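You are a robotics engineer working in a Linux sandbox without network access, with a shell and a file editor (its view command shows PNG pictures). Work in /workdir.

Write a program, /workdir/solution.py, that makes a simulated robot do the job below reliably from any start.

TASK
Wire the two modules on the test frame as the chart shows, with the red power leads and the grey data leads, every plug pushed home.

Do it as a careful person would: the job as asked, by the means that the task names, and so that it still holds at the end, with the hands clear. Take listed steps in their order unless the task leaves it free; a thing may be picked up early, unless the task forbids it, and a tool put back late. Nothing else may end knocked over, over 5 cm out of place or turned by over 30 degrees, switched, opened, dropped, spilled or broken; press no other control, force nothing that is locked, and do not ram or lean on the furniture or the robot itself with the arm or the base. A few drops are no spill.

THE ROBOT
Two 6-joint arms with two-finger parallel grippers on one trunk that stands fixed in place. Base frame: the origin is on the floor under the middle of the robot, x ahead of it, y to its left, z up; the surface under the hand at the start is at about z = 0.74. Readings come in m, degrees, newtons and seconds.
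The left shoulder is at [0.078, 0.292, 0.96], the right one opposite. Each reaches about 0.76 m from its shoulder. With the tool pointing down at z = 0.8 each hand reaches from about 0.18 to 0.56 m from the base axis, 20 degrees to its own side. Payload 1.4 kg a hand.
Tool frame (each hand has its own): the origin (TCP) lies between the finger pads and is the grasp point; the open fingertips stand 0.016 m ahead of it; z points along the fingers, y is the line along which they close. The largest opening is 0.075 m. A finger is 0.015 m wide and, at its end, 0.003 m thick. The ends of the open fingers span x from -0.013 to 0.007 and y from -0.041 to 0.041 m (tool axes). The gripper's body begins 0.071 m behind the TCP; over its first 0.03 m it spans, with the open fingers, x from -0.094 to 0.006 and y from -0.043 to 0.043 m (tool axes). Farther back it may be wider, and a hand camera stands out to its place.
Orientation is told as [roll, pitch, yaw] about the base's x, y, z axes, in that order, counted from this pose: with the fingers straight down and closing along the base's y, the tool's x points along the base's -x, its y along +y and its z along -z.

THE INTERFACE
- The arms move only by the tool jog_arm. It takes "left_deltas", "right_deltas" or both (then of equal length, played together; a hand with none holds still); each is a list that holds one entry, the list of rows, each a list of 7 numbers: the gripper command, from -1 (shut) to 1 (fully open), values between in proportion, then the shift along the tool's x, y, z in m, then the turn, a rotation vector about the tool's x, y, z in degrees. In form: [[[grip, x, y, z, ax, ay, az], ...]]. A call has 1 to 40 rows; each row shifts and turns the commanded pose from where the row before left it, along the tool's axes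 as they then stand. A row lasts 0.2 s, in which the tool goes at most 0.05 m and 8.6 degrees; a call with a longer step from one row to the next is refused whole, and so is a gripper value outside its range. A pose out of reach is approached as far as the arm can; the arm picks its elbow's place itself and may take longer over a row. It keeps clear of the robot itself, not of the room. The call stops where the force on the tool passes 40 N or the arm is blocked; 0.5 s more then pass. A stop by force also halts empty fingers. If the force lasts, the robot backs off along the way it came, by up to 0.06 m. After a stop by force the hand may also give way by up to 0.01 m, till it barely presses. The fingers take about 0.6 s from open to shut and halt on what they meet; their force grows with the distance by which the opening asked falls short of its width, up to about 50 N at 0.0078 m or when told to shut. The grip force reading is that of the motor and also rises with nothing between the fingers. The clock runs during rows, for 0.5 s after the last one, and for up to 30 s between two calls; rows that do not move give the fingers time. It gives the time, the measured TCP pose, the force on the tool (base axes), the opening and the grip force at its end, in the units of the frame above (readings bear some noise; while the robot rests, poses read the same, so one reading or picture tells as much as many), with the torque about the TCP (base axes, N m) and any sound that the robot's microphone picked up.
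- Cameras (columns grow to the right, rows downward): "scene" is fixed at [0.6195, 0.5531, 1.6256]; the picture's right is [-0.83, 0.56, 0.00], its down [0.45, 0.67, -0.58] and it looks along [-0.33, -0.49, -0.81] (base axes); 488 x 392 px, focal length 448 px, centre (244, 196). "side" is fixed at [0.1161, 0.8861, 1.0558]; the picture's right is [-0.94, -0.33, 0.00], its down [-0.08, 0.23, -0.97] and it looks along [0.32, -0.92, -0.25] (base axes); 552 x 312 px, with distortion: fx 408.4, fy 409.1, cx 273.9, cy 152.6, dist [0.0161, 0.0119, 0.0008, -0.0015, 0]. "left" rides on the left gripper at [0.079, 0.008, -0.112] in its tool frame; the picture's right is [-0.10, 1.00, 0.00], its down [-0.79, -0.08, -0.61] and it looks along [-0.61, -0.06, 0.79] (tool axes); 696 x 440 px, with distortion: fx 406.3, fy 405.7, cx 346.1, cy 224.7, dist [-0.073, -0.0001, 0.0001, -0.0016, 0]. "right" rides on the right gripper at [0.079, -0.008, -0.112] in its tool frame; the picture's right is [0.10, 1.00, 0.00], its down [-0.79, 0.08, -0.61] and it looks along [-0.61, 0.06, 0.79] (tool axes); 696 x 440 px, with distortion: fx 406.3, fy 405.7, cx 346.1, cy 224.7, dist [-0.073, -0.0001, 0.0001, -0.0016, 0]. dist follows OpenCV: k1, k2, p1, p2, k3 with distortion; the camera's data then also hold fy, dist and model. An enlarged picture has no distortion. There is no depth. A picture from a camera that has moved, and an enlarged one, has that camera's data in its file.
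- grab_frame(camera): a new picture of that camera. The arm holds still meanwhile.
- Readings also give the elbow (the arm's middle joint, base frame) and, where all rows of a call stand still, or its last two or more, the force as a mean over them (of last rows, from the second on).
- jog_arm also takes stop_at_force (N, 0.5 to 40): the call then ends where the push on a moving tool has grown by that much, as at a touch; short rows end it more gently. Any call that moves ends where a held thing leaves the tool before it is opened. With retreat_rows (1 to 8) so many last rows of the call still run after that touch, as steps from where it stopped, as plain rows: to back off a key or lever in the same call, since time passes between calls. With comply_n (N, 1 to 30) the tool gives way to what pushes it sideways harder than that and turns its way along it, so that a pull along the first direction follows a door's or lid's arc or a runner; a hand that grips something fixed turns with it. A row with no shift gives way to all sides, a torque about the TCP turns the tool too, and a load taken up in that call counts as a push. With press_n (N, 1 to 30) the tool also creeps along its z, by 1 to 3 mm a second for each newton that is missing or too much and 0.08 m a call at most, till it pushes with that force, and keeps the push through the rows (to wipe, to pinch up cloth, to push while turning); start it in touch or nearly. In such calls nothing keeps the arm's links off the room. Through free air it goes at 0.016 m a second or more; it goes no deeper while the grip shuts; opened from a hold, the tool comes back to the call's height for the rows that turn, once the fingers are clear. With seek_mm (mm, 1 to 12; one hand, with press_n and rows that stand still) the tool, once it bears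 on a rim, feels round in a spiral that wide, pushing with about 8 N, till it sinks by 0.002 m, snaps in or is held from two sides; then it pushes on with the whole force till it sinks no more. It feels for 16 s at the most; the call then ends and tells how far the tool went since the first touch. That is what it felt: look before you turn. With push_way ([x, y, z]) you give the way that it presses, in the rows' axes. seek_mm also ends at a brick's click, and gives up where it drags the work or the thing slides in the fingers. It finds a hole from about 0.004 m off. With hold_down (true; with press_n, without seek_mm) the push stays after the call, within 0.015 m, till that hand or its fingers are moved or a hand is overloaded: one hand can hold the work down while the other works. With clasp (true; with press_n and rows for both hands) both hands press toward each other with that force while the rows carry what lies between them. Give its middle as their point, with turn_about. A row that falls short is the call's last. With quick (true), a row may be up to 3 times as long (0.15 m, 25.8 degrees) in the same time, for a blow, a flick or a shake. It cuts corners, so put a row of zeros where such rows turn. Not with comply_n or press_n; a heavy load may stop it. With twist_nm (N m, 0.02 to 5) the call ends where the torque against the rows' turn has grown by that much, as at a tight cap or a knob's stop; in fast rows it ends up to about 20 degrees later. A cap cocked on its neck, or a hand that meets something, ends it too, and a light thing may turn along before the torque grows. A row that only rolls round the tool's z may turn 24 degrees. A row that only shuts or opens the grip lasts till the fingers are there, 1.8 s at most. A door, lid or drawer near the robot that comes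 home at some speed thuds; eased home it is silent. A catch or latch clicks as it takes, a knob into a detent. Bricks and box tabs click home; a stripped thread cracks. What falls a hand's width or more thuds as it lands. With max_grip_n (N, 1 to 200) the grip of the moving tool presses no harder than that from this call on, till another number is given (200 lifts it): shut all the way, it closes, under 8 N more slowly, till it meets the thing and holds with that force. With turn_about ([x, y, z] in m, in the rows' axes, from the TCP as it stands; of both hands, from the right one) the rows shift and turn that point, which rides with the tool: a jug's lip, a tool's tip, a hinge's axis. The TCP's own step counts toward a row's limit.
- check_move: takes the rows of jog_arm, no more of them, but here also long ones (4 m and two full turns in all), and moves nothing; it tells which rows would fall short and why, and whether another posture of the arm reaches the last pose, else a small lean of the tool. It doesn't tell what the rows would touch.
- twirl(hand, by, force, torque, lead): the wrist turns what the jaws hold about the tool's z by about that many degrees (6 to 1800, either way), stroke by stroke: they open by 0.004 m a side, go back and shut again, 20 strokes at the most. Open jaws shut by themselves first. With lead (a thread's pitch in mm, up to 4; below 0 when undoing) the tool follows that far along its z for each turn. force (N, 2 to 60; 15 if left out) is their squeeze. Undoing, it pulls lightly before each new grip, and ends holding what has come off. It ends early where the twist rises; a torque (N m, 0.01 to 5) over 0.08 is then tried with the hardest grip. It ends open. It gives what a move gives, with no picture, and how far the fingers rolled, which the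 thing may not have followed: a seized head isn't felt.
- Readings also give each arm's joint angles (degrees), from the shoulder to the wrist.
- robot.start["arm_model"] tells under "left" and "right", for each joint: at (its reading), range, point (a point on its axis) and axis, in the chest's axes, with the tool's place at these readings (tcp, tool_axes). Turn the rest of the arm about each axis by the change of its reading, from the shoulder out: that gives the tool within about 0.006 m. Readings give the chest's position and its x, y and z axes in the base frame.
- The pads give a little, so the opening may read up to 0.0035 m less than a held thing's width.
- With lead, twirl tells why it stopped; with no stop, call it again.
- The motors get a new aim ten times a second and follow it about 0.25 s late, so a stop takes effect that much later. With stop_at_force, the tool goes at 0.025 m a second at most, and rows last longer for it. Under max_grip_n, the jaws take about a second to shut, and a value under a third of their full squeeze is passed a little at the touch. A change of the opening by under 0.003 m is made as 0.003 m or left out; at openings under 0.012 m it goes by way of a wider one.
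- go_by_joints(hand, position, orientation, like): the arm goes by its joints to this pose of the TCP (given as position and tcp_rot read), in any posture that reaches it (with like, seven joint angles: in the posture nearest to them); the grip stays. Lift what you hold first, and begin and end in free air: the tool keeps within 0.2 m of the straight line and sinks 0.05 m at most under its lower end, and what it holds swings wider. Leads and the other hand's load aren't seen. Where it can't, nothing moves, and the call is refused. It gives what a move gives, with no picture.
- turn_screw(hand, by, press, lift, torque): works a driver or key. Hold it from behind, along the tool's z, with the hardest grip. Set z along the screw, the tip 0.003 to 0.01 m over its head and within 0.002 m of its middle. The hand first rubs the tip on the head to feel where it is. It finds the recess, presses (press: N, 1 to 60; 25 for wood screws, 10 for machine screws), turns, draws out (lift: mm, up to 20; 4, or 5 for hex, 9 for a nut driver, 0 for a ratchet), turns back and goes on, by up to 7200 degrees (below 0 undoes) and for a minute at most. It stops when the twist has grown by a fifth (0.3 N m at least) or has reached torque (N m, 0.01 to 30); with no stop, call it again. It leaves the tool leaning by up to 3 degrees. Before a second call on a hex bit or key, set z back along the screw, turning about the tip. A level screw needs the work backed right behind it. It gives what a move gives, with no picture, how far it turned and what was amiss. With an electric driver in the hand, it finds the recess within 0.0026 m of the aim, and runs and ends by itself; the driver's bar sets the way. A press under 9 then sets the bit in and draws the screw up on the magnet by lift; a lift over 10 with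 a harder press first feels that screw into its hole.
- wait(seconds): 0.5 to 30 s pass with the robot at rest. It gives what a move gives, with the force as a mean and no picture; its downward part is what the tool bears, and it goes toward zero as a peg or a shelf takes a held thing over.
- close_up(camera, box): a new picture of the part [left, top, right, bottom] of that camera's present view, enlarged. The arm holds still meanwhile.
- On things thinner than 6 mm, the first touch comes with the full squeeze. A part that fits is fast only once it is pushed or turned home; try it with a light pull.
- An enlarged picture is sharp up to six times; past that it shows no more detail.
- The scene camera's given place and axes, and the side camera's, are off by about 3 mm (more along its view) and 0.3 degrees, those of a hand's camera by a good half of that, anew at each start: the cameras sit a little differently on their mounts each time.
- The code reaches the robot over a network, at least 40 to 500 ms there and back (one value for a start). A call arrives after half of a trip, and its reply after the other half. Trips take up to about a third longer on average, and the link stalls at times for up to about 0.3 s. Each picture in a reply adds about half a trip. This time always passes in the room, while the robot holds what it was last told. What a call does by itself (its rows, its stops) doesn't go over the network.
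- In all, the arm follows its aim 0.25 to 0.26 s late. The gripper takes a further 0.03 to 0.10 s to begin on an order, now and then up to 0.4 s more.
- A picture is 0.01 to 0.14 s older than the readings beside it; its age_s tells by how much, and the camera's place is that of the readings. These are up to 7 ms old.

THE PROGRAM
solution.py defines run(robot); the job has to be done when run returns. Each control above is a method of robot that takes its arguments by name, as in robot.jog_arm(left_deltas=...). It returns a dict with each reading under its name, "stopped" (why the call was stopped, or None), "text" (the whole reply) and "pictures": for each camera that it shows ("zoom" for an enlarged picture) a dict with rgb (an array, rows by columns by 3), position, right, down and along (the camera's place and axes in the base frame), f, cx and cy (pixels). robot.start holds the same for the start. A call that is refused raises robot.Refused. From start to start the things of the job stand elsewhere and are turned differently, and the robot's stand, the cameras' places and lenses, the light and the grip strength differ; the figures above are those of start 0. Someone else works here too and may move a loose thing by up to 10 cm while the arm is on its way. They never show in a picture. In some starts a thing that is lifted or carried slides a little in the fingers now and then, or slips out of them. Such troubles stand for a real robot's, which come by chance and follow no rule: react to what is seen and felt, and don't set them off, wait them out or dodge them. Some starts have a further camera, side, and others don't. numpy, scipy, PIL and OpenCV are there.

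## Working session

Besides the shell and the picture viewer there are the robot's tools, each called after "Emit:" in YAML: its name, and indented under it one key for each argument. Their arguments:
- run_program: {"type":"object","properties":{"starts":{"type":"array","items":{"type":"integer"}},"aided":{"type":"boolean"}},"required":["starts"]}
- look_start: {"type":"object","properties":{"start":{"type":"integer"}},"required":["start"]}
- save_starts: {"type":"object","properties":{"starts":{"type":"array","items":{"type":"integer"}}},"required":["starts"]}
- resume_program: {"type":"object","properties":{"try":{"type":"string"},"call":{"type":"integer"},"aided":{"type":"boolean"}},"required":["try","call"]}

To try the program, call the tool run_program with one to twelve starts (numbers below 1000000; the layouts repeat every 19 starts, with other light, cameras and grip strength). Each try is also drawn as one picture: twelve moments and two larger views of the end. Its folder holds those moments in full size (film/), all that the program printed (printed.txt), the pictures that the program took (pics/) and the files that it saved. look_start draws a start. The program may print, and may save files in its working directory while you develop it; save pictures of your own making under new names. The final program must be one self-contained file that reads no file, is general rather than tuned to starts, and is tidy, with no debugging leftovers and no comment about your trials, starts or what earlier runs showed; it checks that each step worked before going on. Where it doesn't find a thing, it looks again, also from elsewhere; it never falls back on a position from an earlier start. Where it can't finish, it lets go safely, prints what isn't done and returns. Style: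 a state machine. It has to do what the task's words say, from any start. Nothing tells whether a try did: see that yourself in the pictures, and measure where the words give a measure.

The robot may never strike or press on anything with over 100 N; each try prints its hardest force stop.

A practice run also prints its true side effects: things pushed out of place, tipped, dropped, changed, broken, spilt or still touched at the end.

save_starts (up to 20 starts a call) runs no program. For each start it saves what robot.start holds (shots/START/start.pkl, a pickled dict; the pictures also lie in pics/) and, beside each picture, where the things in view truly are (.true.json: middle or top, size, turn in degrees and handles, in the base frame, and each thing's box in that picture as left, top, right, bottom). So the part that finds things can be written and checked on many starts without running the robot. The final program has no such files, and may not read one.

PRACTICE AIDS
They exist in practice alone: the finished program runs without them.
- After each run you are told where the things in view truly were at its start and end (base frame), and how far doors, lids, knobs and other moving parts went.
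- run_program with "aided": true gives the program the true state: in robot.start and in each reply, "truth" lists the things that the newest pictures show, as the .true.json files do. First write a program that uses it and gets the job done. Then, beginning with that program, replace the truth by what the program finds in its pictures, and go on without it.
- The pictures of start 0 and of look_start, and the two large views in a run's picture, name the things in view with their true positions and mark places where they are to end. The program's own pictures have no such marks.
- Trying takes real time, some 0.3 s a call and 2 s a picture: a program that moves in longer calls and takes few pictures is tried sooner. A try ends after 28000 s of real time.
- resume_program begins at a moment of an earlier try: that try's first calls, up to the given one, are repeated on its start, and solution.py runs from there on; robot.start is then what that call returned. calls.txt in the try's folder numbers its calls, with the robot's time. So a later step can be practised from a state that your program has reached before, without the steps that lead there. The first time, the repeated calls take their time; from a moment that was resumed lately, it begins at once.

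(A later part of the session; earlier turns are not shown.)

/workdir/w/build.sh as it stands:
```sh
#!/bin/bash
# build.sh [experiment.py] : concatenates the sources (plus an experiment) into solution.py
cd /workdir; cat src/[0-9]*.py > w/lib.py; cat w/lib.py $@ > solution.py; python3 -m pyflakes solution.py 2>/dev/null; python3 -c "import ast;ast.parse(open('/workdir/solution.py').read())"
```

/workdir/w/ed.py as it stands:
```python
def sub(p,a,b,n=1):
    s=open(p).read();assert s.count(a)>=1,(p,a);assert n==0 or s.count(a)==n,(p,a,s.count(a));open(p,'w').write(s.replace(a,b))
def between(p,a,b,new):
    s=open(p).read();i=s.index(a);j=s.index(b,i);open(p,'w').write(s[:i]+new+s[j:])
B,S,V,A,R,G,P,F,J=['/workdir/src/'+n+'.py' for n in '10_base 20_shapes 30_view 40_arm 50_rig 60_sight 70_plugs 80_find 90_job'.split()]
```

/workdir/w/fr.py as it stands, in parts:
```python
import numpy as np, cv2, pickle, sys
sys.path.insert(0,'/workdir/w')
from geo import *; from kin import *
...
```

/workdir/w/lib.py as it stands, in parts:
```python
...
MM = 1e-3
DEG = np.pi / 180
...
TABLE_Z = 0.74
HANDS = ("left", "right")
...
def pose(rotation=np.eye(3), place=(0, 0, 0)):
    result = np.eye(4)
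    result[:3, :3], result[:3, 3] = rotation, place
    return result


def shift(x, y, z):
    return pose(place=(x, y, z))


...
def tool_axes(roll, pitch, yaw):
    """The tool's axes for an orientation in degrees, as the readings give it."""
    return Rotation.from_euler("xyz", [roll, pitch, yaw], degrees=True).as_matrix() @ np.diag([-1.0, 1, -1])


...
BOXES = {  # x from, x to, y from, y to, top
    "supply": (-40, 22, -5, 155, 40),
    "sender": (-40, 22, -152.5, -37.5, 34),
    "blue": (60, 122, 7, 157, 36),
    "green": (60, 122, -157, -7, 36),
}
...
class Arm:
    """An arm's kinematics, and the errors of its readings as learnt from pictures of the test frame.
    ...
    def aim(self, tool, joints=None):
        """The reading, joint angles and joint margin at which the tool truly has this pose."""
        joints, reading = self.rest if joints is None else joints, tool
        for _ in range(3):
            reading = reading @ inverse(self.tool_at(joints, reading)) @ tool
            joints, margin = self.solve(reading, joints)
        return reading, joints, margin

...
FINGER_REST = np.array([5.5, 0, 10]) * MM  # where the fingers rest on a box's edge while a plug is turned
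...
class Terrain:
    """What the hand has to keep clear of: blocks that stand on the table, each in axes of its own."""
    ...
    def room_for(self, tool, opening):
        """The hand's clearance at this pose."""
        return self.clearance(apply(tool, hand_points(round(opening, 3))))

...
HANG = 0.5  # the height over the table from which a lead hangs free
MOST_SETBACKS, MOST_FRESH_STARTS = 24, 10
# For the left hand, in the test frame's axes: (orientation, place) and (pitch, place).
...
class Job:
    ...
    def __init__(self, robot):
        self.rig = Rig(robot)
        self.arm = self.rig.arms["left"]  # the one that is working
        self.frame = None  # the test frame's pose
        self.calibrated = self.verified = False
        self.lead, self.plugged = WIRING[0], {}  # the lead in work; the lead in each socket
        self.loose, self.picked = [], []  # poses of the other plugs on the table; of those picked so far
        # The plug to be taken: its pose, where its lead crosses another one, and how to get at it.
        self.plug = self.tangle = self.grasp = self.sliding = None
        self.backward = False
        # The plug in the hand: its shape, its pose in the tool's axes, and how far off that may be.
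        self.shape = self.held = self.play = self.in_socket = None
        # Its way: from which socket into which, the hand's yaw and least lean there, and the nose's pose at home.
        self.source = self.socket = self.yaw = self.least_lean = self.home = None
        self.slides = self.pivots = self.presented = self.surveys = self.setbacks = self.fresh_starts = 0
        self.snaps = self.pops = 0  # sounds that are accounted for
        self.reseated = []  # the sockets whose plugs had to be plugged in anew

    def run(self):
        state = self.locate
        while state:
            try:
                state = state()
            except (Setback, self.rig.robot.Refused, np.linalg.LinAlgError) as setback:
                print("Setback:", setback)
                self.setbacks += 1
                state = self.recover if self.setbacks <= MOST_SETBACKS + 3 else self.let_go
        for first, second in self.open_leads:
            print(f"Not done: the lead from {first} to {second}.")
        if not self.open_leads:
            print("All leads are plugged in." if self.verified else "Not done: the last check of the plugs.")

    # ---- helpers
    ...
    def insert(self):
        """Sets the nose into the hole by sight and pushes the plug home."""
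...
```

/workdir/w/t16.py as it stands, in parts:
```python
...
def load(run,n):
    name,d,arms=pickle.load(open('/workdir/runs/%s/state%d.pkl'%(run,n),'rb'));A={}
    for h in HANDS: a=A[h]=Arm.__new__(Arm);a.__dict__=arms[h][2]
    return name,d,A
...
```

```bash
cd /workdir; ls -la w/src_056 src; diff -r w/src_054 src | grep -c '^[<>]'; ls runs/054_start89 | grep state | tr '\n' ' '; ls runs/054*/spy.pkl; ls shots; sed -n 195,230p src/90_job.py; sed -n 498,530p src/90_job.py; sed -n '/def verify/,$p' src/90_job.py
```

```text
src:
total 120
drwxr-xr-x 2 agent agent  4096 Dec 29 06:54 .
drwxr-xr-x 8 agent agent  4096 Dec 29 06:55 ..
-rw-r--r-- 1 agent agent  2829 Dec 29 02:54 10_base.py
-rw-r--r-- 1 agent agent 10138 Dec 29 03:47 20_shapes.py
-rw-r--r-- 1 agent agent 10522 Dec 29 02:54 30_view.py
-rw-r--r-- 1 agent agent  7507 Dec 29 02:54 40_arm.py
-rw-r--r-- 1 agent agent  4447 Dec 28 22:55 50_rig.py
-rw-r--r-- 1 agent agent  3763 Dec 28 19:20 60_sight.py
-rw-r--r-- 1 agent agent 16605 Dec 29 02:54 70_plugs.py
-rw-r--r-- 1 agent agent  5853 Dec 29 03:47 80_find.py
-rw-r--r-- 1 agent agent 34585 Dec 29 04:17 90_job.py

w/src_056:
total 8
drwxr-xr-x 2 agent agent 4096 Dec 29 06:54 .
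drwxr-xr-x 9 agent agent 4096 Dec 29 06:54 ..
0
state147.pkl state154.pkl state169.pkl state176.pkl state180.pkl state201.pkl state227.pkl state233.pkl state234.pkl state239.pkl state246.pkl state250.pkl state263.pkl state284.pkl state293.pkl state308.pkl state315.pkl state319.pkl state338.pkl state344.pkl state345.pkl state35.pkl state352.pkl state356.pkl state369.pkl state378.pkl state387.pkl state406.pkl state413.pkl state417.pkl state42.pkl state438.pkl state444.pkl state446.pkl state452.pkl state455.pkl state458.pkl state464.pkl state466.pkl state472.pkl state475.pkl state478.pkl state484.pkl state489.pkl state490.pkl state495.pkl state51.pkl state57.pkl state6.pkl state76.pkl state83.pkl state87.pkl 0
1
10
11
12
13
14
15
16
17
18
2
3
4
5
6
7
8
9
    def hover(self, spot):
        """Steers the nose's tip by sight till it is just over this spot."""
        self.nose_to(spot, 6 * MM)
        self.nose_to(spot, 3 * MM)
        for _ in range(5):
            self.nose_to(spot, 2.5 * MM)
            self.sight_socket()
            if (np.abs(self.miss[3:5] - spot) < (0.8 * MM, 0.5 * MM)).all():
                break

    def push(self, force, height=4 * MM):
        """Lowers the nose toward this height over home and pushes; gives the height at which it is seen to rest."""
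        self.rig.press(self.arm, self.nose, max(0.0, -self.miss[5] - height), force)
        self.sight_socket()
        return -self.miss[5]

    def settle_on_rim(self):
        """Moves the held plug's pose along the line of sight till its nose stands on the rim."""
        sight = unit(self.nose - self.arm.mount[:3, 3])
        sinking = (inverse(self.home) @ self.arm.tool)[2, :3] @ sight
        self.held = pose(place=sight * (-RIM - self.miss[5]) / sinking) @ self.held

    def sight_seated(self, socket):
        """The widest gap under the plug in a socket, as this hand's camera sees it; None if no plug shows."""
        kind, home = SOCKETS[socket][0], seat(self.frame, socket, 0)
        view = self.rig.look(self.arm, cube(place_of(home), 60))
        for other in self.plugged:
            view.block(apply(seat(self.frame, other, 0), box_corners(-8, 8, -14, 14, -24, 12)), 4)
        frame = fit_frame(view, self.frame, self.arm.doubt(self.frame))
        if frame is not None and frame.support > 0.4:
            home = seat(frame.pose, socket, 0)
        fit = fit_seated(self.rig.look(self.arm, cube(place_of(home), 25)), kind, home)
        return widest_gap(kind, home, fit.pose) if fit.support > 0.65 else None

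    def find_plugs(self, arm, count):
        """Looks over the arm's side of the table from one place after another till so many loose plugs are known."""
        if barely_held(self.shape, self.held):
            raise Setback("the fingers hold too little of the plug")
        return self.pivot if self.leans_too_far() else self.feel

    def feel(self):
        """Sets the nose on the rim beside the hole, which tells how far from the camera it is.

        A nose that skids has turned in the fingers. One that stays high may stand on its own lead's loose end.
        """
        self.home, self.snaps = seat(self.frame, self.socket, self.yaw) @ NOSE_TIP, self.rig.heard.count("snap")
        self.nose_to((6 * MM, 0), 5 * MM)
        over_rim = self.push(TOUCH, 0) - RIM
        if abs(over_rim) < 5 * MM and self.miss[3] > -2 * MM:
            self.settle_on_rim()
            return self.brush if self.socket in self.reseated else self.insert
        self.play = PLAY["slipped"]
        self.check(self.rig.move(self.arm, shift(0, 0, 0.012) @ self.arm.tool, stride=0.004))
        return self.lay_out if over_rim > 9 * MM and not self.used else self.present

    def brush(self):
        """Takes the nose round the hole, just over the rim, to push cables out of the plug's way."""
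        reach = (7 + 3 * self.reseated.count(self.socket)) * MM
        for corner in ((1, 0), (1, 1), (-1, 1), (-1, -1), (1, -1), (1, 0)):
            self.nose_to(np.multiply(corner, reach), 1 * MM)
        return self.insert

    def insert(self):
        """Sets the nose into the hole by sight and pushes the plug home."""
        rims = []
        for _ in range(5):
            self.hover(likeliest_hole(rims))
            for force, sunk in ((TRIAL_PUSH, 0.6 * MM), (FIRM_PUSH, 1.2 * MM), (HARD_PUSH, 2 * MM), (HARD_PUSH, 0)):
                height = self.push(force)
    def verify(self):
        """Looks whether every plug is home; one that isn't, or that sits on a cable, is plugged in anew."""
        for socket in sorted(self.plugged, key=lambda socket: SOCKETS[socket][1][1] * SIDE[self.arm.hand] < 0):
            x, y, _ = np.array(SOCKETS[socket][1]) * MM
            self.take_over(self.rig.arms["left" if y > 0 else "right"])
            self.arm.grip, gaps = -1.0, []
            for back, aside in ((0.09, 0.05), (0.09, -0.05), (0.12, 0)):
                self.travel(self.frame @ pose(tool_axes(0, -10, 0), (x - back, y + aside * np.sign(y), 0.2)), 0.1, 0.04)
                gaps += [each for each in [self.sight_seated(socket)] if each is not None]
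                if gaps and np.mean(gaps) < 0.9 * MM:
                    break
            if not (gaps and np.mean(gaps) < 1.3 * MM) and self.reseated.count(socket) < (3 if gaps else 1):
                self.reseated.append(socket)
                self.lead, self.source, self.socket = self.plugged[socket], socket, socket
                return self.grip
        self.pops, self.verified = self.rig.heard.count("pop"), not self.open_leads
        return self.choose

    def recover(self):
        """Gets the hand clear after a setback."""
        rig, arm = self.rig, self.arm
        self.set_grip(FULL_GRIP)
        if self.held is not None and arm.opening > 8 * MM:
            rig.move(arm, shift(0, 0, 0.03) @ arm.tool)
            return self.lay_down
        self.held = None
        if arm.opening > 3 * MM:
            rig.set_opening(arm, arm.opening + 12 * MM)
        rig.move(arm, shift(0, 0, max(0.0, min(0.05, 0.95 - arm.tool[2, 3]))) @ arm.tool)
        return self.choose

    def lay_down(self):
        """Lays the plug in the hand on a free part of the table."""
        rig, arm = self.rig, self.arm
        liked = (0.5 if self.backward else 0.3, arm.tool[1, 3])
        tool = free_place(arm, self.terrain, self.frame, self.shape, self.held, self.used, self.loose, liked)
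        if tool is None:
            raise Setback("there is no room to lay the plug down")
        self.travel(shift(0, 0, 0.01) @ tool, 0.03)
        rig.move(arm, tool, stride=0.003, stop_at_force=8)
        self.held = None
        rig.set_opening(arm, arm.opening + 16 * MM)
        self.check(rig.move(arm, shift(-0.02, 0, 0.05) @ arm.tool))
        return self.choose

    def finish(self):
        """Takes the hand away from the work."""
        if self.frame is not None:
            self.travel(resting_pose(self.arm, self.frame[1, 3]), 0.12, 0.04)

    def let_go(self):
        """Gives up: lowers a held plug till it touches something, opens the fingers and lifts the hand."""
        rig, arm = self.rig, self.arm
        if self.held is not None:
            rig.move(arm, shift(0, 0, TABLE_Z + 0.03 - arm.tool[2, 3]) @ arm.tool, stride=0.005, stop_at_force=10)
        rig.set_opening(arm, arm.opening + 16 * MM)
        rig.move(arm, shift(0, 0, max(0.0, TABLE_Z + 0.2 - arm.tool[2, 3])) @ arm.tool, stop_at_force=20)


def run(robot):
    Job(robot).run()
ls: cannot access 'runs/054*/spy.pkl': No such file or directory
```

```bash
cd /workdir; rm -rf w/src_0* w/src_old; python3 - <<'EOF'
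import sys; sys.path.insert(0,'/workdir/w')
from ed import *
sub(J,'''            if not (gaps and np.mean(gaps) < 1.3 * MM) and self.reseated.count(socket) < (3 if gaps else 1):
                self.reseated.append(socket)
                self.lead, self.source, self.socket = self.plugged[socket], socket, socket
                return self.grip
''','''            if gaps and np.mean(gaps) < 1.3 * MM:
                continue
            if self.reseated.count(socket) < MOST_RESEATS:
                self.reseated.append(socket)
                self.lead, self.source, self.socket = self.plugged[socket], socket, socket
                return self.grip
            self.unsure.append(socket)
''')
sub(J,'''that sits on a cable, is plugged in anew."""
''','''that sits on a cable, is plugged in anew."""
        self.unsure = []
''')
sub(J,'MOST_SETBACKS, MOST_FRESH_STARTS = 24, 10','MOST_SETBACKS, MOST_FRESH_STARTS, MOST_RESEATS = 24, 10, 3')
sub(J,'''        self.reseated = []  # the sockets whose plugs had to be plugged in anew
''','''        self.reseated, self.unsure = [], []  # sockets whose plugs were plugged in anew; that aren't seen to be home
''')
sub(J,'''        for first, second in self.open_leads:
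            print(f"Not done: the lead from {first} to {second}.")
        if not self.open_leads:
            print("All leads are plugged in." if self.verified else "Not done: the last check of the plugs.")
''','''        undone = [f"the lead from {first} to {second}" for first, second in self.open_leads]
        undone += [f"the plug in {socket} isn't seen to be home" for socket in self.unsure]
        undone += [] if self.verified else ["the last check of the plugs"]
        print("Not done: " + "; ".join(undone) if undone else "All leads are plugged in.")
''')
EOF
w/build.sh; cp solution.py backup_lib.py; ls shots/9; cat > w/t85.py <<'EOF'
import sys,pickle;sys.path.insert(0,'/workdir/w')
from lib import *
for k,fy in((9,-.01),(1,.04),(7,-.11)):
    st=pickle.load(open('/workdir/shots/%d/start.pkl'%k,'rb'));F=shift(.322,fy,TABLE_Z);T=Terrain(F)
    for h in HANDS:
        a=Arm(h,st);row=[]
        for p in range(25,50,3):
            best=(-9,-9)
            for _,x1,y0,y1,top in(BOXES['supply'],BOXES['sender']):
                for y in np.arange(y0+18,y1-16,6):
                    t=F@pose(tool_axes(0,-p,0),np.array([x1,y,top])*MM)@shift(*-FINGER_REST)
                    r=T.room_for(shift(.004,0,0)@t,.02)*1e3;m=a.aim(t)[2]/DEG
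                    if min(r-1,m-2)>min(best[0]-1,best[1]-2): best=(r,m)
            row.append('%d:(%.0f,%.0f)'%(p,*best))
        print(k,h,*row)
EOF
python3 w/t85.py
```

```text
pics
start.pkl
9 left 25:(3,64) 28:(3,66) 31:(3,63) 34:(3,61) 37:(3,59) 40:(3,56) 43:(3,54) 46:(2,51) 49:(1,48)
9 right 25:(3,63) 28:(3,66) 31:(3,64) 34:(3,61) 37:(3,59) 40:(3,56) 43:(3,53) 46:(2,51) 49:(1,48)
1 left 25:(3,58) 28:(3,55) 31:(3,52) 34:(3,50) 37:(3,47) 40:(3,45) 43:(3,43) 46:(2,41) 49:(1,39)
1 right 25:(3,49) 28:(3,52) 31:(3,55) 34:(3,57) 37:(3,57) 40:(3,54) 43:(3,52) 46:(2,49) 49:(1,46)
7 left 25:(3,35) 28:(3,38) 31:(3,41) 34:(3,43) 37:(3,46) 40:(3,48) 43:(3,51) 46:(2,48) 49:(1,45)
7 right 25:(3,49) 28:(3,46) 31:(3,44) 34:(3,41) 37:(3,39) 40:(3,36) 43:(3,34) 46:(2,32) 49:(1,29)
```

```bash
cd /workdir; ls; wc -l src/*.py solution.py; cat w/build.sh; diff solution.py backup_lib.py && echo same
```

```text
backup_lib.py
pics
runs
shots
solution.py
src
start0
w
   102 src/10_base.py
   200 src/20_shapes.py
   182 src/30_view.py
   136 src/40_arm.py
    92 src/50_rig.py
    68 src/60_sight.py
   318 src/70_plugs.py
   120 src/80_find.py
   679 src/90_job.py
  1897 solution.py
  3794 total
#!/bin/bash
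# build.sh [experiment.py] : concatenates the sources (plus an experiment) into solution.py
cd /workdir; cat src/[0-9]*.py > w/lib.py; cat w/lib.py $@ > solution.py; python3 -m pyflakes solution.py 2>/dev/null; python3 -c "import ast;ast.parse(open('/workdir/solution.py').read())"
same
```

```bash
cd /workdir; cat src/90_job.py
```

```text
# ---------------------------------------------------------------- the job

# The chart's leads, in the order of work.
WIRING = [("green OUT", "blue IN"), ("C", "green 5 V"), ("blue 5 V", "A"), ("Y", "green IN")]
SPARES = {"power": ("A", "B"), "data": ("X", "Y")}  # sockets in which a plug can wait, while they are free
OWN_HAND = {"power": "left", "data": "right"}
CONTRAST = {"power": -1, "data": 1}  # white plugs are brighter than what is behind them, black ones darker
END_FOR_END = pose(turn(X * np.pi))
RIM = 7.8 * MM  # how far from home a nose is that stands on its socket's rim
PIVOT_GRIP, FULL_GRIP = 4, 200  # newtons
TOUCH, TRIAL_PUSH, FIRM_PUSH, HARD_PUSH = 3, 12, 30, 38  # newtons
# How far a held plug may be from where it is thought to be (see fit_held).
PLAY = {"taken": (4, 2, 0.7), "turned": (8, 2.5, 1.2), "unplugged": (2, 1, 0.3), "seen": (6, 2, 1),
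        "slipped": (36, 7, 6)}
HANG = 0.5  # the height over the table from which a lead hangs free
MOST_SETBACKS, MOST_FRESH_STARTS, MOST_RESEATS = 24, 10, 3
# For the left hand, in the test frame's axes: (orientation, place) and (pitch, place).
CALIBRATION_POSES = [((0, 0, 0), (-0.05, 0.04, 0.22)), ((0, 20, 0), (-0.04, 0.1, 0.12)),
                     ((0, -45, 0), (-0.02, 0.08, 0.12)), ((0, -45, 0), (0, -0.06, 0.12)),
                     ((0, 10, -40), (-0.02, 0.1, 0.16)), ((0, 0, 30), (-0.02, -0.05, 0.15))]
SURVEY_POSES = [(0, (-0.05, 0.27, 0.25)), (20, (-0.11, 0.19, 0.18)), (7, (-0.12, 0.36, 0.23)), (0, (0.03, 0.31, 0.25))]


class Setback(Exception):
    """A step didn't work."""


class Job:
    """The state machine. Each state is a method that gives the next one."""

    def __init__(self, robot):
        self.rig = Rig(robot)
        self.arm = self.rig.arms["left"]  # the one that is working
        self.frame = None  # the test frame's pose
        self.calibrated = self.verified = False
        self.lead, self.plugged = WIRING[0], {}  # the lead in work; the lead in each socket
        self.loose, self.picked = [], []  # poses of the other plugs on the table; of those picked so far
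        # The plug to be taken: its pose, where its lead crosses another one, and how to get at it.
        self.plug = self.tangle = self.grasp = self.sliding = None
        self.backward = False
        # The plug in the hand: its shape, its pose in the tool's axes, and how far off that may be.
        self.shape = self.held = self.play = self.in_socket = None
        # Its way: from which socket into which, the hand's yaw and least lean there, and the nose's pose at home.
        self.source = self.socket = self.yaw = self.least_lean = self.home = None
        self.slides = self.pivots = self.presented = self.surveys = self.setbacks = self.fresh_starts = 0
        self.snaps = self.pops = 0  # sounds that are accounted for
        self.reseated, self.unsure = [], []  # sockets whose plugs were plugged in anew; that aren't seen to be home

    def run(self):
        state = self.locate
        while state:
            try:
                state = state()
            except (Setback, self.rig.robot.Refused, np.linalg.LinAlgError) as setback:
                print("Setback:", setback)
                self.setbacks += 1
                state = self.recover if self.setbacks <= MOST_SETBACKS + 3 else self.let_go
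        undone = [f"the lead from {first} to {second}" for first, second in self.open_leads]
        undone += [f"the plug in {socket} isn't seen to be home" for socket in self.unsure]
        undone += [] if self.verified else ["the last check of the plugs"]
        print("Not done: " + "; ".join(undone) if undone else "All leads are plugged in.")

    # ---- helpers

    @property
    def open_leads(self):
        return [lead for lead in WIRING if any(self.plugged.get(socket) != lead for socket in lead)]

    @property
    def used(self):
        """The sockets that the lead in work is plugged into."""
        return [socket for socket, lead in self.plugged.items() if lead == self.lead]

    @property
    def missing(self):
        return [socket for socket in self.lead if socket not in self.plugged]

    @property
    def kind(self):
        return SOCKETS[self.lead[0]][0]

    @property
    def terrain(self):
        return Terrain(self.frame, self.plugged, self.loose)

    @property
    def target(self):
        """The pose of the plug to be taken; end for end, if the hand can only take it backward."""
        return self.plug @ END_FOR_END if self.backward else self.plug

    @property
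    def nose(self):
        return place_of(self.held @ NOSE_TIP)

    @property
    def miss(self):
        """The step from where the nose's tip is at home, as last seen, to where it is."""
        return step_between(self.home, self.arm.tool @ self.held @ NOSE_TIP)

    @property
    def snapped(self):
        return self.rig.heard.count("snap") > self.snaps

    def check(self, stopped):
        """Raises a setback if a move was stopped."""
        if stopped:
            raise Setback(stopped)

    def check_hold(self):
        if abs(self.arm.opening + 1 * MM - self.shape.width) > 2.5 * MM:
            raise Setback("the plug isn't held by its faces")

    def travel(self, goal, clearance, stride=0.03):
        """Takes the hand to a pose, passing over everything by the clearance."""
        arm, terrain = self.arm, self.terrain
        points = hand_points(round(arm.opening, 3))[::3]
        if self.held is not None:
            points = np.vstack([points, apply(self.held, self.shape.corners)])
        start = arm.tool
        lowest = max(start[2, 3], goal[2, 3])
        for level in lowest + np.arange(0, max(TABLE_Z + 0.26 - lowest, 0.001), 0.012):
            ends = [shift(0, 0, level - end[2, 3]) @ end for end in (start, goal)]
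            if all(terrain.clearance(apply(between(*ends, part), points) - Z * clearance) > 2 * MM
                   for part in np.linspace(0, 1, 11)):
                break
        self.check(self.rig.sweep(arm, ends[0], *self.over_other_end(*ends), ends[1], goal, stride=stride))
        if gap(arm.tool, goal)[0] > 0.04:
            raise Setback("the hand doesn't get to its place")

    def over_other_end(self, start, goal):
        """Where a held plug has to pass high over its lead's other end, so that the cable can't wind round the hand."""
        poses = []
        for socket in self.used if self.held is not None else ():
            end = place_of(seat(self.frame, socket, 0))
            if (start[1, 3] - end[1]) * (goal[1, 3] - end[1]) < 0:
                x = min((start[0, 3] + goal[0, 3]) / 2, end[0] - 0.04)
                poses = [pose(tool[:3, :3], (x, end[1] + 0.05 * np.sign(tool[1, 3] - end[1]), TABLE_Z + 0.2))
                         for tool in (start, goal)]
        return poses

    def take_over(self, arm):
        """Makes this the working arm, with the other one out of its way."""
        if self.arm is not arm:
            self.travel(resting_pose(self.arm, self.frame[1, 3]), 0.12, 0.04)
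            self.arm = arm

    def sight_frame(self):
        """Refits the arm's errors with a look at the test frame; gives the view, and whether the frame showed well."""
        view = self.rig.look(self.arm)
        fit = fit_frame(view, self.frame, self.arm.doubt(self.frame))
        seen = fit is not None and fit.support > 0.6 and fit.amount > 20
        if seen:
            self.arm.learn(view, fit, self.frame)
            view.pose = self.arm.camera
        return view, seen

    def look_at_held(self):
        return self.rig.look(self.arm, cube(apply(self.arm.tool @ self.held, Z * 2 * MM), 28))

    def sight_held(self, *tools):
        """Refits the held plug's pose from here and from these poses, whose backgrounds blend away."""
        self.check_hold()
        arm, views, contrast = self.arm, [self.look_at_held()], CONTRAST[self.kind]
        for tool in tools:
            self.check(self.rig.move(arm, tool))
            views.append(self.look_at_held())
        view = views[-1]
        view.rgb = (np.max if contrast > 0 else np.min)([each.rgb for each in views], axis=0)
        outline = functools.partial(self.shape.outline, contrast=contrast * bool(tools))
        fit = fit_held(view, outline, arm.tool, self.held, self.play)
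        if fit is not None and fit.support < 0.85:
            slipped = fit_held(view, outline, arm.tool, self.held, PLAY["slipped"])
            fit = fit if merit(fit) > 0.8 * merit(slipped) else slipped
        if fit is None or fit.support < 0.6:
            raise Setback("the plug in the hand can't be made out")
        self.held, self.play = inverse(arm.tool) @ fit.pose, PLAY["seen"]

    def sight_socket(self):
        """Looks past the held plug for where its nose's tip is at home."""
        view = self.look_at_held()
        for hull in self.shape.hulls:
            view.block(apply(self.arm.tool @ self.held, hull), 8)
        fit = fit_frame(view, self.frame, self.arm.doubt(self.frame))
        if fit is not None and fit.support > 0.4:
            self.home = seat(fit.pose, self.socket, self.yaw) @ NOSE_TIP

    def nose_to(self, spot, height):
        """Brings the nose's tip to this height over a spot of the socket's rim, upright if the arm allows."""
        arm, tip = self.arm, self.home @ shift(*spot, -RIM - height)
        in_hand = inverse(self.held @ NOSE_TIP)
        reading = arm.aim(tip @ in_hand, arm.joints)[0]
        easing = arm.eased(reading, arm.joints)[0][:3, :3] @ reading[:3, :3].T
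        self.check(self.rig.move(arm, pose(easing @ tip[:3, :3], place_of(tip)) @ in_hand, stride=0.003))

    def hover(self, spot):
        """Steers the nose's tip by sight till it is just over this spot."""
        self.nose_to(spot, 6 * MM)
        self.nose_to(spot, 3 * MM)
        for _ in range(5):
            self.nose_to(spot, 2.5 * MM)
            self.sight_socket()
            if (np.abs(self.miss[3:5] - spot) < (0.8 * MM, 0.5 * MM)).all():
                break

    def push(self, force, height=4 * MM):
        """Lowers the nose toward this height over home and pushes; gives the height at which it is seen to rest."""
        self.rig.press(self.arm, self.nose, max(0.0, -self.miss[5] - height), force)
        self.sight_socket()
        return -self.miss[5]

    def settle_on_rim(self):
        """Moves the held plug's pose along the line of sight till its nose stands on the rim."""
        sight = unit(self.nose - self.arm.mount[:3, 3])
        sinking = (inverse(self.home) @ self.arm.tool)[2, :3] @ sight
        self.held = pose(place=sight * (-RIM - self.miss[5]) / sinking) @ self.held

    def sight_seated(self, socket):
        """The widest gap under the plug in a socket, as this hand's camera sees it; None if no plug shows."""
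        kind, home = SOCKETS[socket][0], seat(self.frame, socket, 0)
        view = self.rig.look(self.arm, cube(place_of(home), 60))
        for other in self.plugged:
            view.block(apply(seat(self.frame, other, 0), box_corners(-8, 8, -14, 14, -24, 12)), 4)
        frame = fit_frame(view, self.frame, self.arm.doubt(self.frame))
        if frame is not None and frame.support > 0.4:
            home = seat(frame.pose, socket, 0)
        fit = fit_seated(self.rig.look(self.arm, cube(place_of(home), 25)), kind, home)
        return widest_gap(kind, home, fit.pose) if fit.support > 0.65 else None

    def find_plugs(self, arm, count):
        """Looks over the arm's side of the table from one place after another till so many loose plugs are known."""
        shape, plugs = SHAPES[self.kind, False], self.loose
        for pitch, place in SURVEY_POSES:
            place = apply(self.frame, np.multiply(place, (1, SIDE[arm.hand], 1)))
            tool = pose(tool_axes(0, pitch, 0), (max(place[0], 0.22), *place[1:]))
            if arm.eased(arm.aim(tool)[0], arm.rest)[2] < 0:
                continue
            self.take_over(arm)
            arm.grip = -1.0
            self.travel(tool, 0.12, 0.04)
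            spots = plug_spots(self.sight_frame()[0], self.kind, self.frame, Terrain(self.frame, self.plugged))
            for spot in spots[:count + 3]:
                if all(np.linalg.norm(spot - place_of(plug)) > 17 * MM for plug in plugs):
                    view = self.rig.look(arm, cube(spot, 28))
                    fit = fit_lying(view, shape, spot, ALL_HEADINGS, (0,), (0, 45, 90, 135))
                    if (fit is not None and fit.support > 0.7 and fit.amount > 45
                            and all(gap(fit.pose, plug)[0] > 12 * MM for plug in plugs)):
                        plugs.append(fit.pose)
                if len(plugs) == count:
                    return

    def best_seat(self, arm, socket, edgewise):
        """The least lean at which the arm reaches the socket, and the hand's yaw for it."""
        yaws = (-90 * SIDE[arm.hand], 90 * SIDE[arm.hand]) if edgewise else (0,)
        return min(((least_lean(arm, seat(self.frame, socket, yaw)), yaw) for yaw in yaws), key=lambda way: way[0])

    def leans_too_far(self):
        """Whether the held plug can't be pushed in, as it would turn or the hand's camera meet the robot's body."""
        tool = seat(self.frame, self.socket, self.yaw) @ inverse(self.held)
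        cramped = Terrain().room_for(tool, self.shape.width) < 4 * MM
        return lean_of(self.held) > max(self.least_lean + 12 * DEG, 0 if cramped else 42 * DEG)

    def set_grip(self, force):
        """Has the shut fingers press with this force."""
        self.rig.jog(self.arm, [STILL] * 5, max_grip_n=force)

    # ---- states

    def locate(self):
        """Finds the test frame with the scene camera, or else with a hand's camera."""
        rig = self.rig
        for arm in rig.arms.values():
            self.arm = arm
            self.check(rig.sweep(arm, resting_pose(arm, 0), stride=0.04))
        view = View(rig.picture("scene"))
        rough = find_frame(view)
        if rough is not None:
            view = View(rig.picture("scene", view.box_round(apply(rough, box_corners(-70, 140, -180, 180, 0, 40)))))
            fit = fit_frame(view, rough, spread((0.3, 0.3, 2), (8, 8, 2)))
            if fit is not None and fit.support > 0.75:
                self.frame = levelled(fit.pose, view.eye)
                return self.calibrate
        for place in ((0.32, -0.02, 0.99), (0.28, -0.1, 0.97), (0.38, -0.05, 0.97), (0.3, 0.06, 0.97)):
            self.arm.grip = -1.0
            self.check(rig.sweep(self.arm, pose(tool_axes(0, 0, 0), place), stride=0.04))
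            view = rig.look(self.arm)
            rough = find_frame(view)
            fit = None if rough is None else fit_frame(view, rough, spread(3, (8, 8, 15)))
            if fit is not None and fit.support > 0.75:
                self.frame = levelled(fit.pose, view.eye)
                return self.calibrate
        raise Setback("the test frame isn't to be seen")

    def calibrate(self):
        """Learns how each arm's readings differ from the truth."""
< truncated lines 295-395 >
...ay), force = self.sliding, min(TOUCH + self.surveys - 1, 2 * TOUCH)
        arm.grip = -1.0
        self.travel(shift(0, 0, 0.012) @ tool, 0.01, 0.02)
        self.check(rig.move(arm, shift(0, 0, 0.004) @ tool, stride=0.004))
        self.check(rig.move(arm, tool, stride=0.004))
        down = (arm.tool[:3, :3].T @ -Z).tolist()
        self.check(rig.jog(arm, [STILL] * 3, press_n=force, push_way=down))
        start = place_of(arm.tool)
        for _ in range(3):
            rest = (start + way - place_of(arm.tool)) * (1, 1, 0)
            if np.linalg.norm(rest) > 6 * MM:
                self.check(rig.move(arm, pose(place=rest) @ arm.tool, stride=0.005, press_n=force, push_way=down))
        self.plug = pose(place=(place_of(arm.tool) - start) * (1, 1, 0)) @ self.plug
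        self.check(rig.move(arm, shift(0, 0, 0.02) @ arm.tool, stride=0.005))
        return self.inspect

    def take(self):
        """Looks again from just above, closes the fingers on the plug and lifts it."""
        rig, arm, grasp = self.rig, self.arm, self.grasp
        arm.grip = float(grasp.opening / 0.0375 - 1)
        self.travel(shift(0, 0, 0.022) @ grasp.tool, 0.005, 0.02)
        view = rig.look(arm, cube(place_of(self.plug), 26))
        tries = [self.plug @ pose(turn(X * angle * DEG)) for angle in (-4, 0, 4)]
        outline = SHAPES[self.kind, False].outline
        fit = fit_plug(view, outline, tries, 6, level_spread(self.plug, 3, 5, 5, 0.5), self.plug)
        hidden = self.terrain.hides(view.eye, cube(place_of(self.plug) + 7 * MM * Z, 6)).mean()
        if hidden < 0.5 and fit is not None and fit.support > 0.55:
            self.plug = fit.pose
        elif not hidden:
            raise Setback("the plug isn't where it was seen")
        grasp = plan_grasp(arm, self.terrain, self.target, self.kind)
        if grasp is None or grasp.shape is not self.grasp.shape:
            grasp = Grasp(self.target, self.kind, self.grasp.quarter, self.grasp.lean, self.grasp.depth)
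        self.grasp = grasp
        self.check(rig.move(arm, shift(0, 0, 0.016) @ grasp.tool, shift(0, 0, 0.003) @ grasp.tool, stride=0.006))
        rig.move(arm, grasp.tool, stride=0.003, stop_at_force=10)
        rig.set_opening(arm, 0, max_grip_n=FULL_GRIP)
        self.shape = grasp.shape
        self.check_hold()
        self.held, self.play = inverse(arm.tool) @ grasp.plug, PLAY["taken"]
        self.check(rig.move(arm, shift(0, 0, 0.025) @ arm.tool))
        if self.backward:
            return self.lay_out
        hidden = (PLATFORM[1] + 15) * MM - arm.camera[0, 3]
        if hidden > 0:
            self.travel(shift(hidden, 0, 0.02) @ arm.tool, 0.01, 0.01)
        self.sight_held()
        return self.assign if self.tangle is None else self.lay_out

    def assign(self):
        """Picks the socket for the plug in the hand.

        A lead's first plug goes to a socket on the hand's own side, so that the other one isn't dragged up to
        the test frame. Where the hand doesn't reach the chart's socket, the plug waits in a spare one.
        """
        sockets = self.missing[::-1] if self.used else self.missing
        sockets += [socket for socket in SPARES[self.kind] if socket not in self.plugged]
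        if not self.used:
            sockets.sort(key=lambda socket: SOCKETS[socket][1][1] * SIDE[self.arm.hand] < 60)
        for socket in sockets:
            self.least_lean, self.yaw = self.best_seat(self.arm, socket, self.shape.edgewise)
            if self.least_lean <= 32 * DEG:
                self.socket = socket
                return self.pivot if self.leans_too_far() else self.present
        raise Setback("the hand reaches no socket for its plug")

    def pivot(self):
        """Turns the lightly held plug in the fingers, by its nose against the side of a box."""
        rig, arm = self.rig, self.arm
        wanted = max(self.least_lean, 16 * DEG) + (2 - 7 * self.pivots) * DEG  # further after one that fell short
        plan = plan_pivot(arm, self.terrain, self.frame, self.shape, self.held, wanted)
        self.pivots += 1
        if plan is None or self.pivots > 3:
            raise Setback("the plug can't be turned in the hand")
        free, resting, turned = plan
        self.travel(shift(0, 0, 0.04) @ free[0], 0.012, 0.02)
        self.check_hold()
        self.sight_frame()
        self.check(rig.move(arm, shift(0, 0, 0.006) @ free[0], stride=0.006))
        self.set_grip(PIVOT_GRIP)
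        self.check(rig.move(arm, free[0], stride=0.003))
        arm.command = arm.reading
        for tool in free[1:] + [tool @ shift(3 * MM, 0, -0.5 * MM) for tool in resting + resting[-1:]]:
            self.check(rig.move(arm, tool, stride=0.003, swing=2 * DEG))
        away = 0.003 * self.frame[:3, 0]
        self.check(rig.follow(arm, [arm.command, pose(place=away) @ arm.reading], 0.01, 5 * DEG))
        self.set_grip(FULL_GRIP)
        self.held, self.play = turned, PLAY["turned"]
        self.check(rig.move(arm, pose(place=away + 0.004 * Z) @ arm.tool, pose(place=away + 0.045 * Z) @ arm.tool))
        return self.present

    def present(self):
        """Brings the plug over its socket, and checks how it stands in the fingers."""
        self.presented += 1
        if self.presented > 4:
            raise Setback("the plug doesn't go in")
        self.check_hold()
        tool = seat(self.frame, self.socket, self.yaw) @ inverse(self.held)
        back = unit(tool[:3, 0] * (1, 1, 0))
        hovers = [pose(place=(back * away + Z * up) * MM) @ tool for away, up in ((10, 40), (22, 20), (0, 26))]
        self.travel(hovers[0], 0.012, 0.02)
        self.sight_frame()
        self.sight_held(*hovers[1:])
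        if barely_held(self.shape, self.held):
            raise Setback("the fingers hold too little of the plug")
        return self.pivot if self.leans_too_far() else self.feel

    def feel(self):
        """Sets the nose on the rim beside the hole, which tells how far from the camera it is.

        A nose that skids has turned in the fingers. One that stays high may stand on its own lead's loose end.
        """
        self.home, self.snaps = seat(self.frame, self.socket, self.yaw) @ NOSE_TIP, self.rig.heard.count("snap")
        self.nose_to((6 * MM, 0), 5 * MM)
        over_rim = self.push(TOUCH, 0) - RIM
        if abs(over_rim) < 5 * MM and self.miss[3] > -2 * MM:
            self.settle_on_rim()
            return self.brush if self.socket in self.reseated else self.insert
        self.play = PLAY["slipped"]
        self.check(self.rig.move(self.arm, shift(0, 0, 0.012) @ self.arm.tool, stride=0.004))
        return self.lay_out if over_rim > 9 * MM and not self.used else self.present

    def brush(self):
        """Takes the nose round the hole, just over the rim, to push cables out of the plug's way."""
        reach = (7 + 3 * self.reseated.count(self.socket)) * MM
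        for corner in ((1, 0), (1, 1), (-1, 1), (-1, -1), (1, -1), (1, 0)):
            self.nose_to(np.multiply(corner, reach), 1 * MM)
        return self.insert

    def insert(self):
        """Sets the nose into the hole by sight and pushes the plug home."""
        rims = []
        for _ in range(5):
            self.hover(likeliest_hole(rims))
            for force, sunk in ((TRIAL_PUSH, 0.6 * MM), (FIRM_PUSH, 1.2 * MM), (HARD_PUSH, 2 * MM), (HARD_PUSH, 0)):
                height = self.push(force)
                if self.snapped:
                    return self.release
                if height > RIM - sunk or (np.abs(self.miss[3:5] - HOLE) > 2 * MM).any():
                    break
            if abs(height - RIM) > 2 * MM:
                break
            if height > RIM + 0.4 * MM:
                self.settle_on_rim()
            rims.append(self.miss[3:])
        self.check(self.rig.move(self.arm, shift(0, 0, 0.012) @ self.arm.tool, stride=0.003))
        return self.present

    def release(self):
        """Lets go of the seated plug and draws back from it, going aside where its cable holds the hand."""
        rig, arm = self.rig, self.arm
        self.plugged[self.socket], self.held, self.surveys = self.lead, None, 0
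        rig.set_opening(arm, self.shape.width + 16 * MM)
        back = unit(arm.tool[:3, 0] * (1, 1, 0))
        low = pose(place=0.035 * (back + Z)) @ arm.tool
        self.check(rig.move(arm, pose(place=0.01 * (back + Z)) @ arm.tool, low))
        away = np.sign(sum(SOCKETS[self.socket][1][1] - SOCKETS[socket][1][1] for socket in self.used) or 1) * Y
        for aside in (0 * Y, 0.09 * away, 0.09 * back, -0.09 * away):
            if aside.any():
                rig.move(arm, shift(0, 0, 0.02) @ low, pose(place=aside + 0.02 * Z) @ low, stop_at_force=25)
            if not rig.move(arm, pose(place=aside + 0.02 * back + 0.11 * Z) @ low, stride=0.005, stop_at_force=20):
                break
        return self.choose

    def grip(self):
        """Closes the fingers on the plug in the source socket, with the hand that best reaches where it has to go."""
        rig, sockets = self.rig, {self.source, self.socket or self.source}
        leans = {hand: max(self.best_seat(rig.arms[hand], socket, False)[0] for socket in sockets) for hand in HANDS}
        arm = rig.arms[min(leans, key=lambda hand: leans[hand] - SOCKETS[self.source][1][1] * MM * SIDE[hand] / 4)]
        self.take_over(arm)
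        self.least_lean, self.shape, self.yaw = leans[arm.hand], SHAPES[self.kind, False], 0
        home = seat(self.frame, self.source, 0)
        tool = home @ inverse(upright_grip(max(self.least_lean + 3 * DEG, 20 * DEG)))
        arm.grip = float((self.shape.width + 16 * MM) / 0.0375 - 1)
        self.travel(shift(-0.03, 0, 0.012) @ tool, 0.06)
        self.sight_frame()
        self.check(rig.move(arm, shift(0, 0, 0.002) @ tool, stride=0.006))
        self.check(rig.move(arm, tool))
        rig.set_opening(arm, 0, max_grip_n=FULL_GRIP)
        if arm.opening < 8 * MM:
            del self.plugged[self.source]
            self.loose = []
        self.check_hold()
        self.in_socket = inverse(arm.tool) @ home
        return self.unplug

    def unplug(self):
        """Pulls the gripped plug out of its socket."""
        rig, arm = self.rig, self.arm
        start, pops = arm.tool, rig.heard.count("pop")
        rig.move(arm, shift(0, 0, 0.03) @ start, stride=0.003)
        self.check_hold()
        if gap(start, arm.tool)[0] < 15 * MM and rig.heard.count("pop") == pops:
            raise Setback("the plug doesn't come out")
        self.pops += rig.heard.count("pop") > pops
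        self.held, self.play, self.backward = self.in_socket, PLAY["unplugged"], False
        del self.plugged[self.source]
        return self.present if self.socket else self.lay_out

    def lay_out(self):
        """Lifts the held plug till its lead hangs free, and lays the other end down on the open table.

        A lead that lies across another one is drawn straight up from there, so that the other one stays.
        """
        rig, arm = self.rig, self.arm
        tangled = self.tangle is not None
        x, y = open_spot(self.frame, SIDE[arm.hand], by_likeness(self.plug, self.loose)[1:] if tangled else self.loose)
        start, top = (self.tangle, self.tangle) if tangled else (arm.tool[:2, 3], (x, y))
        path = [(min(start[0], 0.55), start[1], 0.2), (min(top[0], 0.5), top[1], HANG), (x, y, HANG),
                (x, y, 0.28), (x + 0.15, y, 0.12)]
        path = [pose(tool_axes(0, -30, 0), place + TABLE_Z * Z) for place in path]
        self.check(rig.move(arm, shift(0, 0, 0.05) @ arm.tool))
        self.check(rig.sweep(arm, *path[:3], stride=0.015))
        rig.robot.wait(seconds=3)
        self.check(rig.sweep(arm, *path[3:], stride=0.01))
        self.check_hold()
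        self.tangle = None
        return self.lay_down if self.backward else self.assign

    def verify(self):
        """Looks whether every plug is home; one that isn't, or that sits on a cable, is plugged in anew."""
        self.unsure = []
        for socket in sorted(self.plugged, key=lambda socket: SOCKETS[socket][1][1] * SIDE[self.arm.hand] < 0):
            x, y, _ = np.array(SOCKETS[socket][1]) * MM
            self.take_over(self.rig.arms["left" if y > 0 else "right"])
            self.arm.grip, gaps = -1.0, []
            for back, aside in ((0.09, 0.05), (0.09, -0.05), (0.12, 0)):
                self.travel(self.frame @ pose(tool_axes(0, -10, 0), (x - back, y + aside * np.sign(y), 0.2)), 0.1, 0.04)
                gaps += [each for each in [self.sight_seated(socket)] if each is not None]
                if gaps and np.mean(gaps) < 0.9 * MM:
                    break
            if gaps and np.mean(gaps) < 1.3 * MM:
                continue
            if self.reseated.count(socket) < MOST_RESEATS:
                self.reseated.append(socket)
                self.lead, self.source, self.socket = self.plugged[socket], socket, socket
                return self.grip
            self.unsure.append(socket)
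        self.pops, self.verified = self.rig.heard.count("pop"), not self.open_leads
        return self.choose

    def recover(self):
        """Gets the hand clear after a setback."""
        rig, arm = self.rig, self.arm
        self.set_grip(FULL_GRIP)
        if self.held is not None and arm.opening > 8 * MM:
            rig.move(arm, shift(0, 0, 0.03) @ arm.tool)
            return self.lay_down
        self.held = None
        if arm.opening > 3 * MM:
            rig.set_opening(arm, arm.opening + 12 * MM)
        rig.move(arm, shift(0, 0, max(0.0, min(0.05, 0.95 - arm.tool[2, 3]))) @ arm.tool)
        return self.choose

    def lay_down(self):
        """Lays the plug in the hand on a free part of the table."""
        rig, arm = self.rig, self.arm
        liked = (0.5 if self.backward else 0.3, arm.tool[1, 3])
        tool = free_place(arm, self.terrain, self.frame, self.shape, self.held, self.used, self.loose, liked)
        if tool is None:
            raise Setback("there is no room to lay the plug down")
        self.travel(shift(0, 0, 0.01) @ tool, 0.03)
        rig.move(arm, tool, stride=0.003, stop_at_force=8)
        self.held = None
        rig.set_opening(arm, arm.opening + 16 * MM)
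        self.check(rig.move(arm, shift(-0.02, 0, 0.05) @ arm.tool))
        return self.choose

    def finish(self):
        """Takes the hand away from the work."""
        if self.frame is not None:
            self.travel(resting_pose(self.arm, self.frame[1, 3]), 0.12, 0.04)

    def let_go(self):
        """Gives up: lowers a held plug till it touches something, opens the fingers and lifts the hand."""
        rig, arm = self.rig, self.arm
        if self.held is not None:
            rig.move(arm, shift(0, 0, TABLE_Z + 0.03 - arm.tool[2, 3]) @ arm.tool, stride=0.005, stop_at_force=10)
        rig.set_opening(arm, arm.opening + 16 * MM)
        rig.move(arm, shift(0, 0, max(0.0, TABLE_Z + 0.2 - arm.tool[2, 3])) @ arm.tool, stop_at_force=20)


def run(robot):
    Job(robot).run()
```

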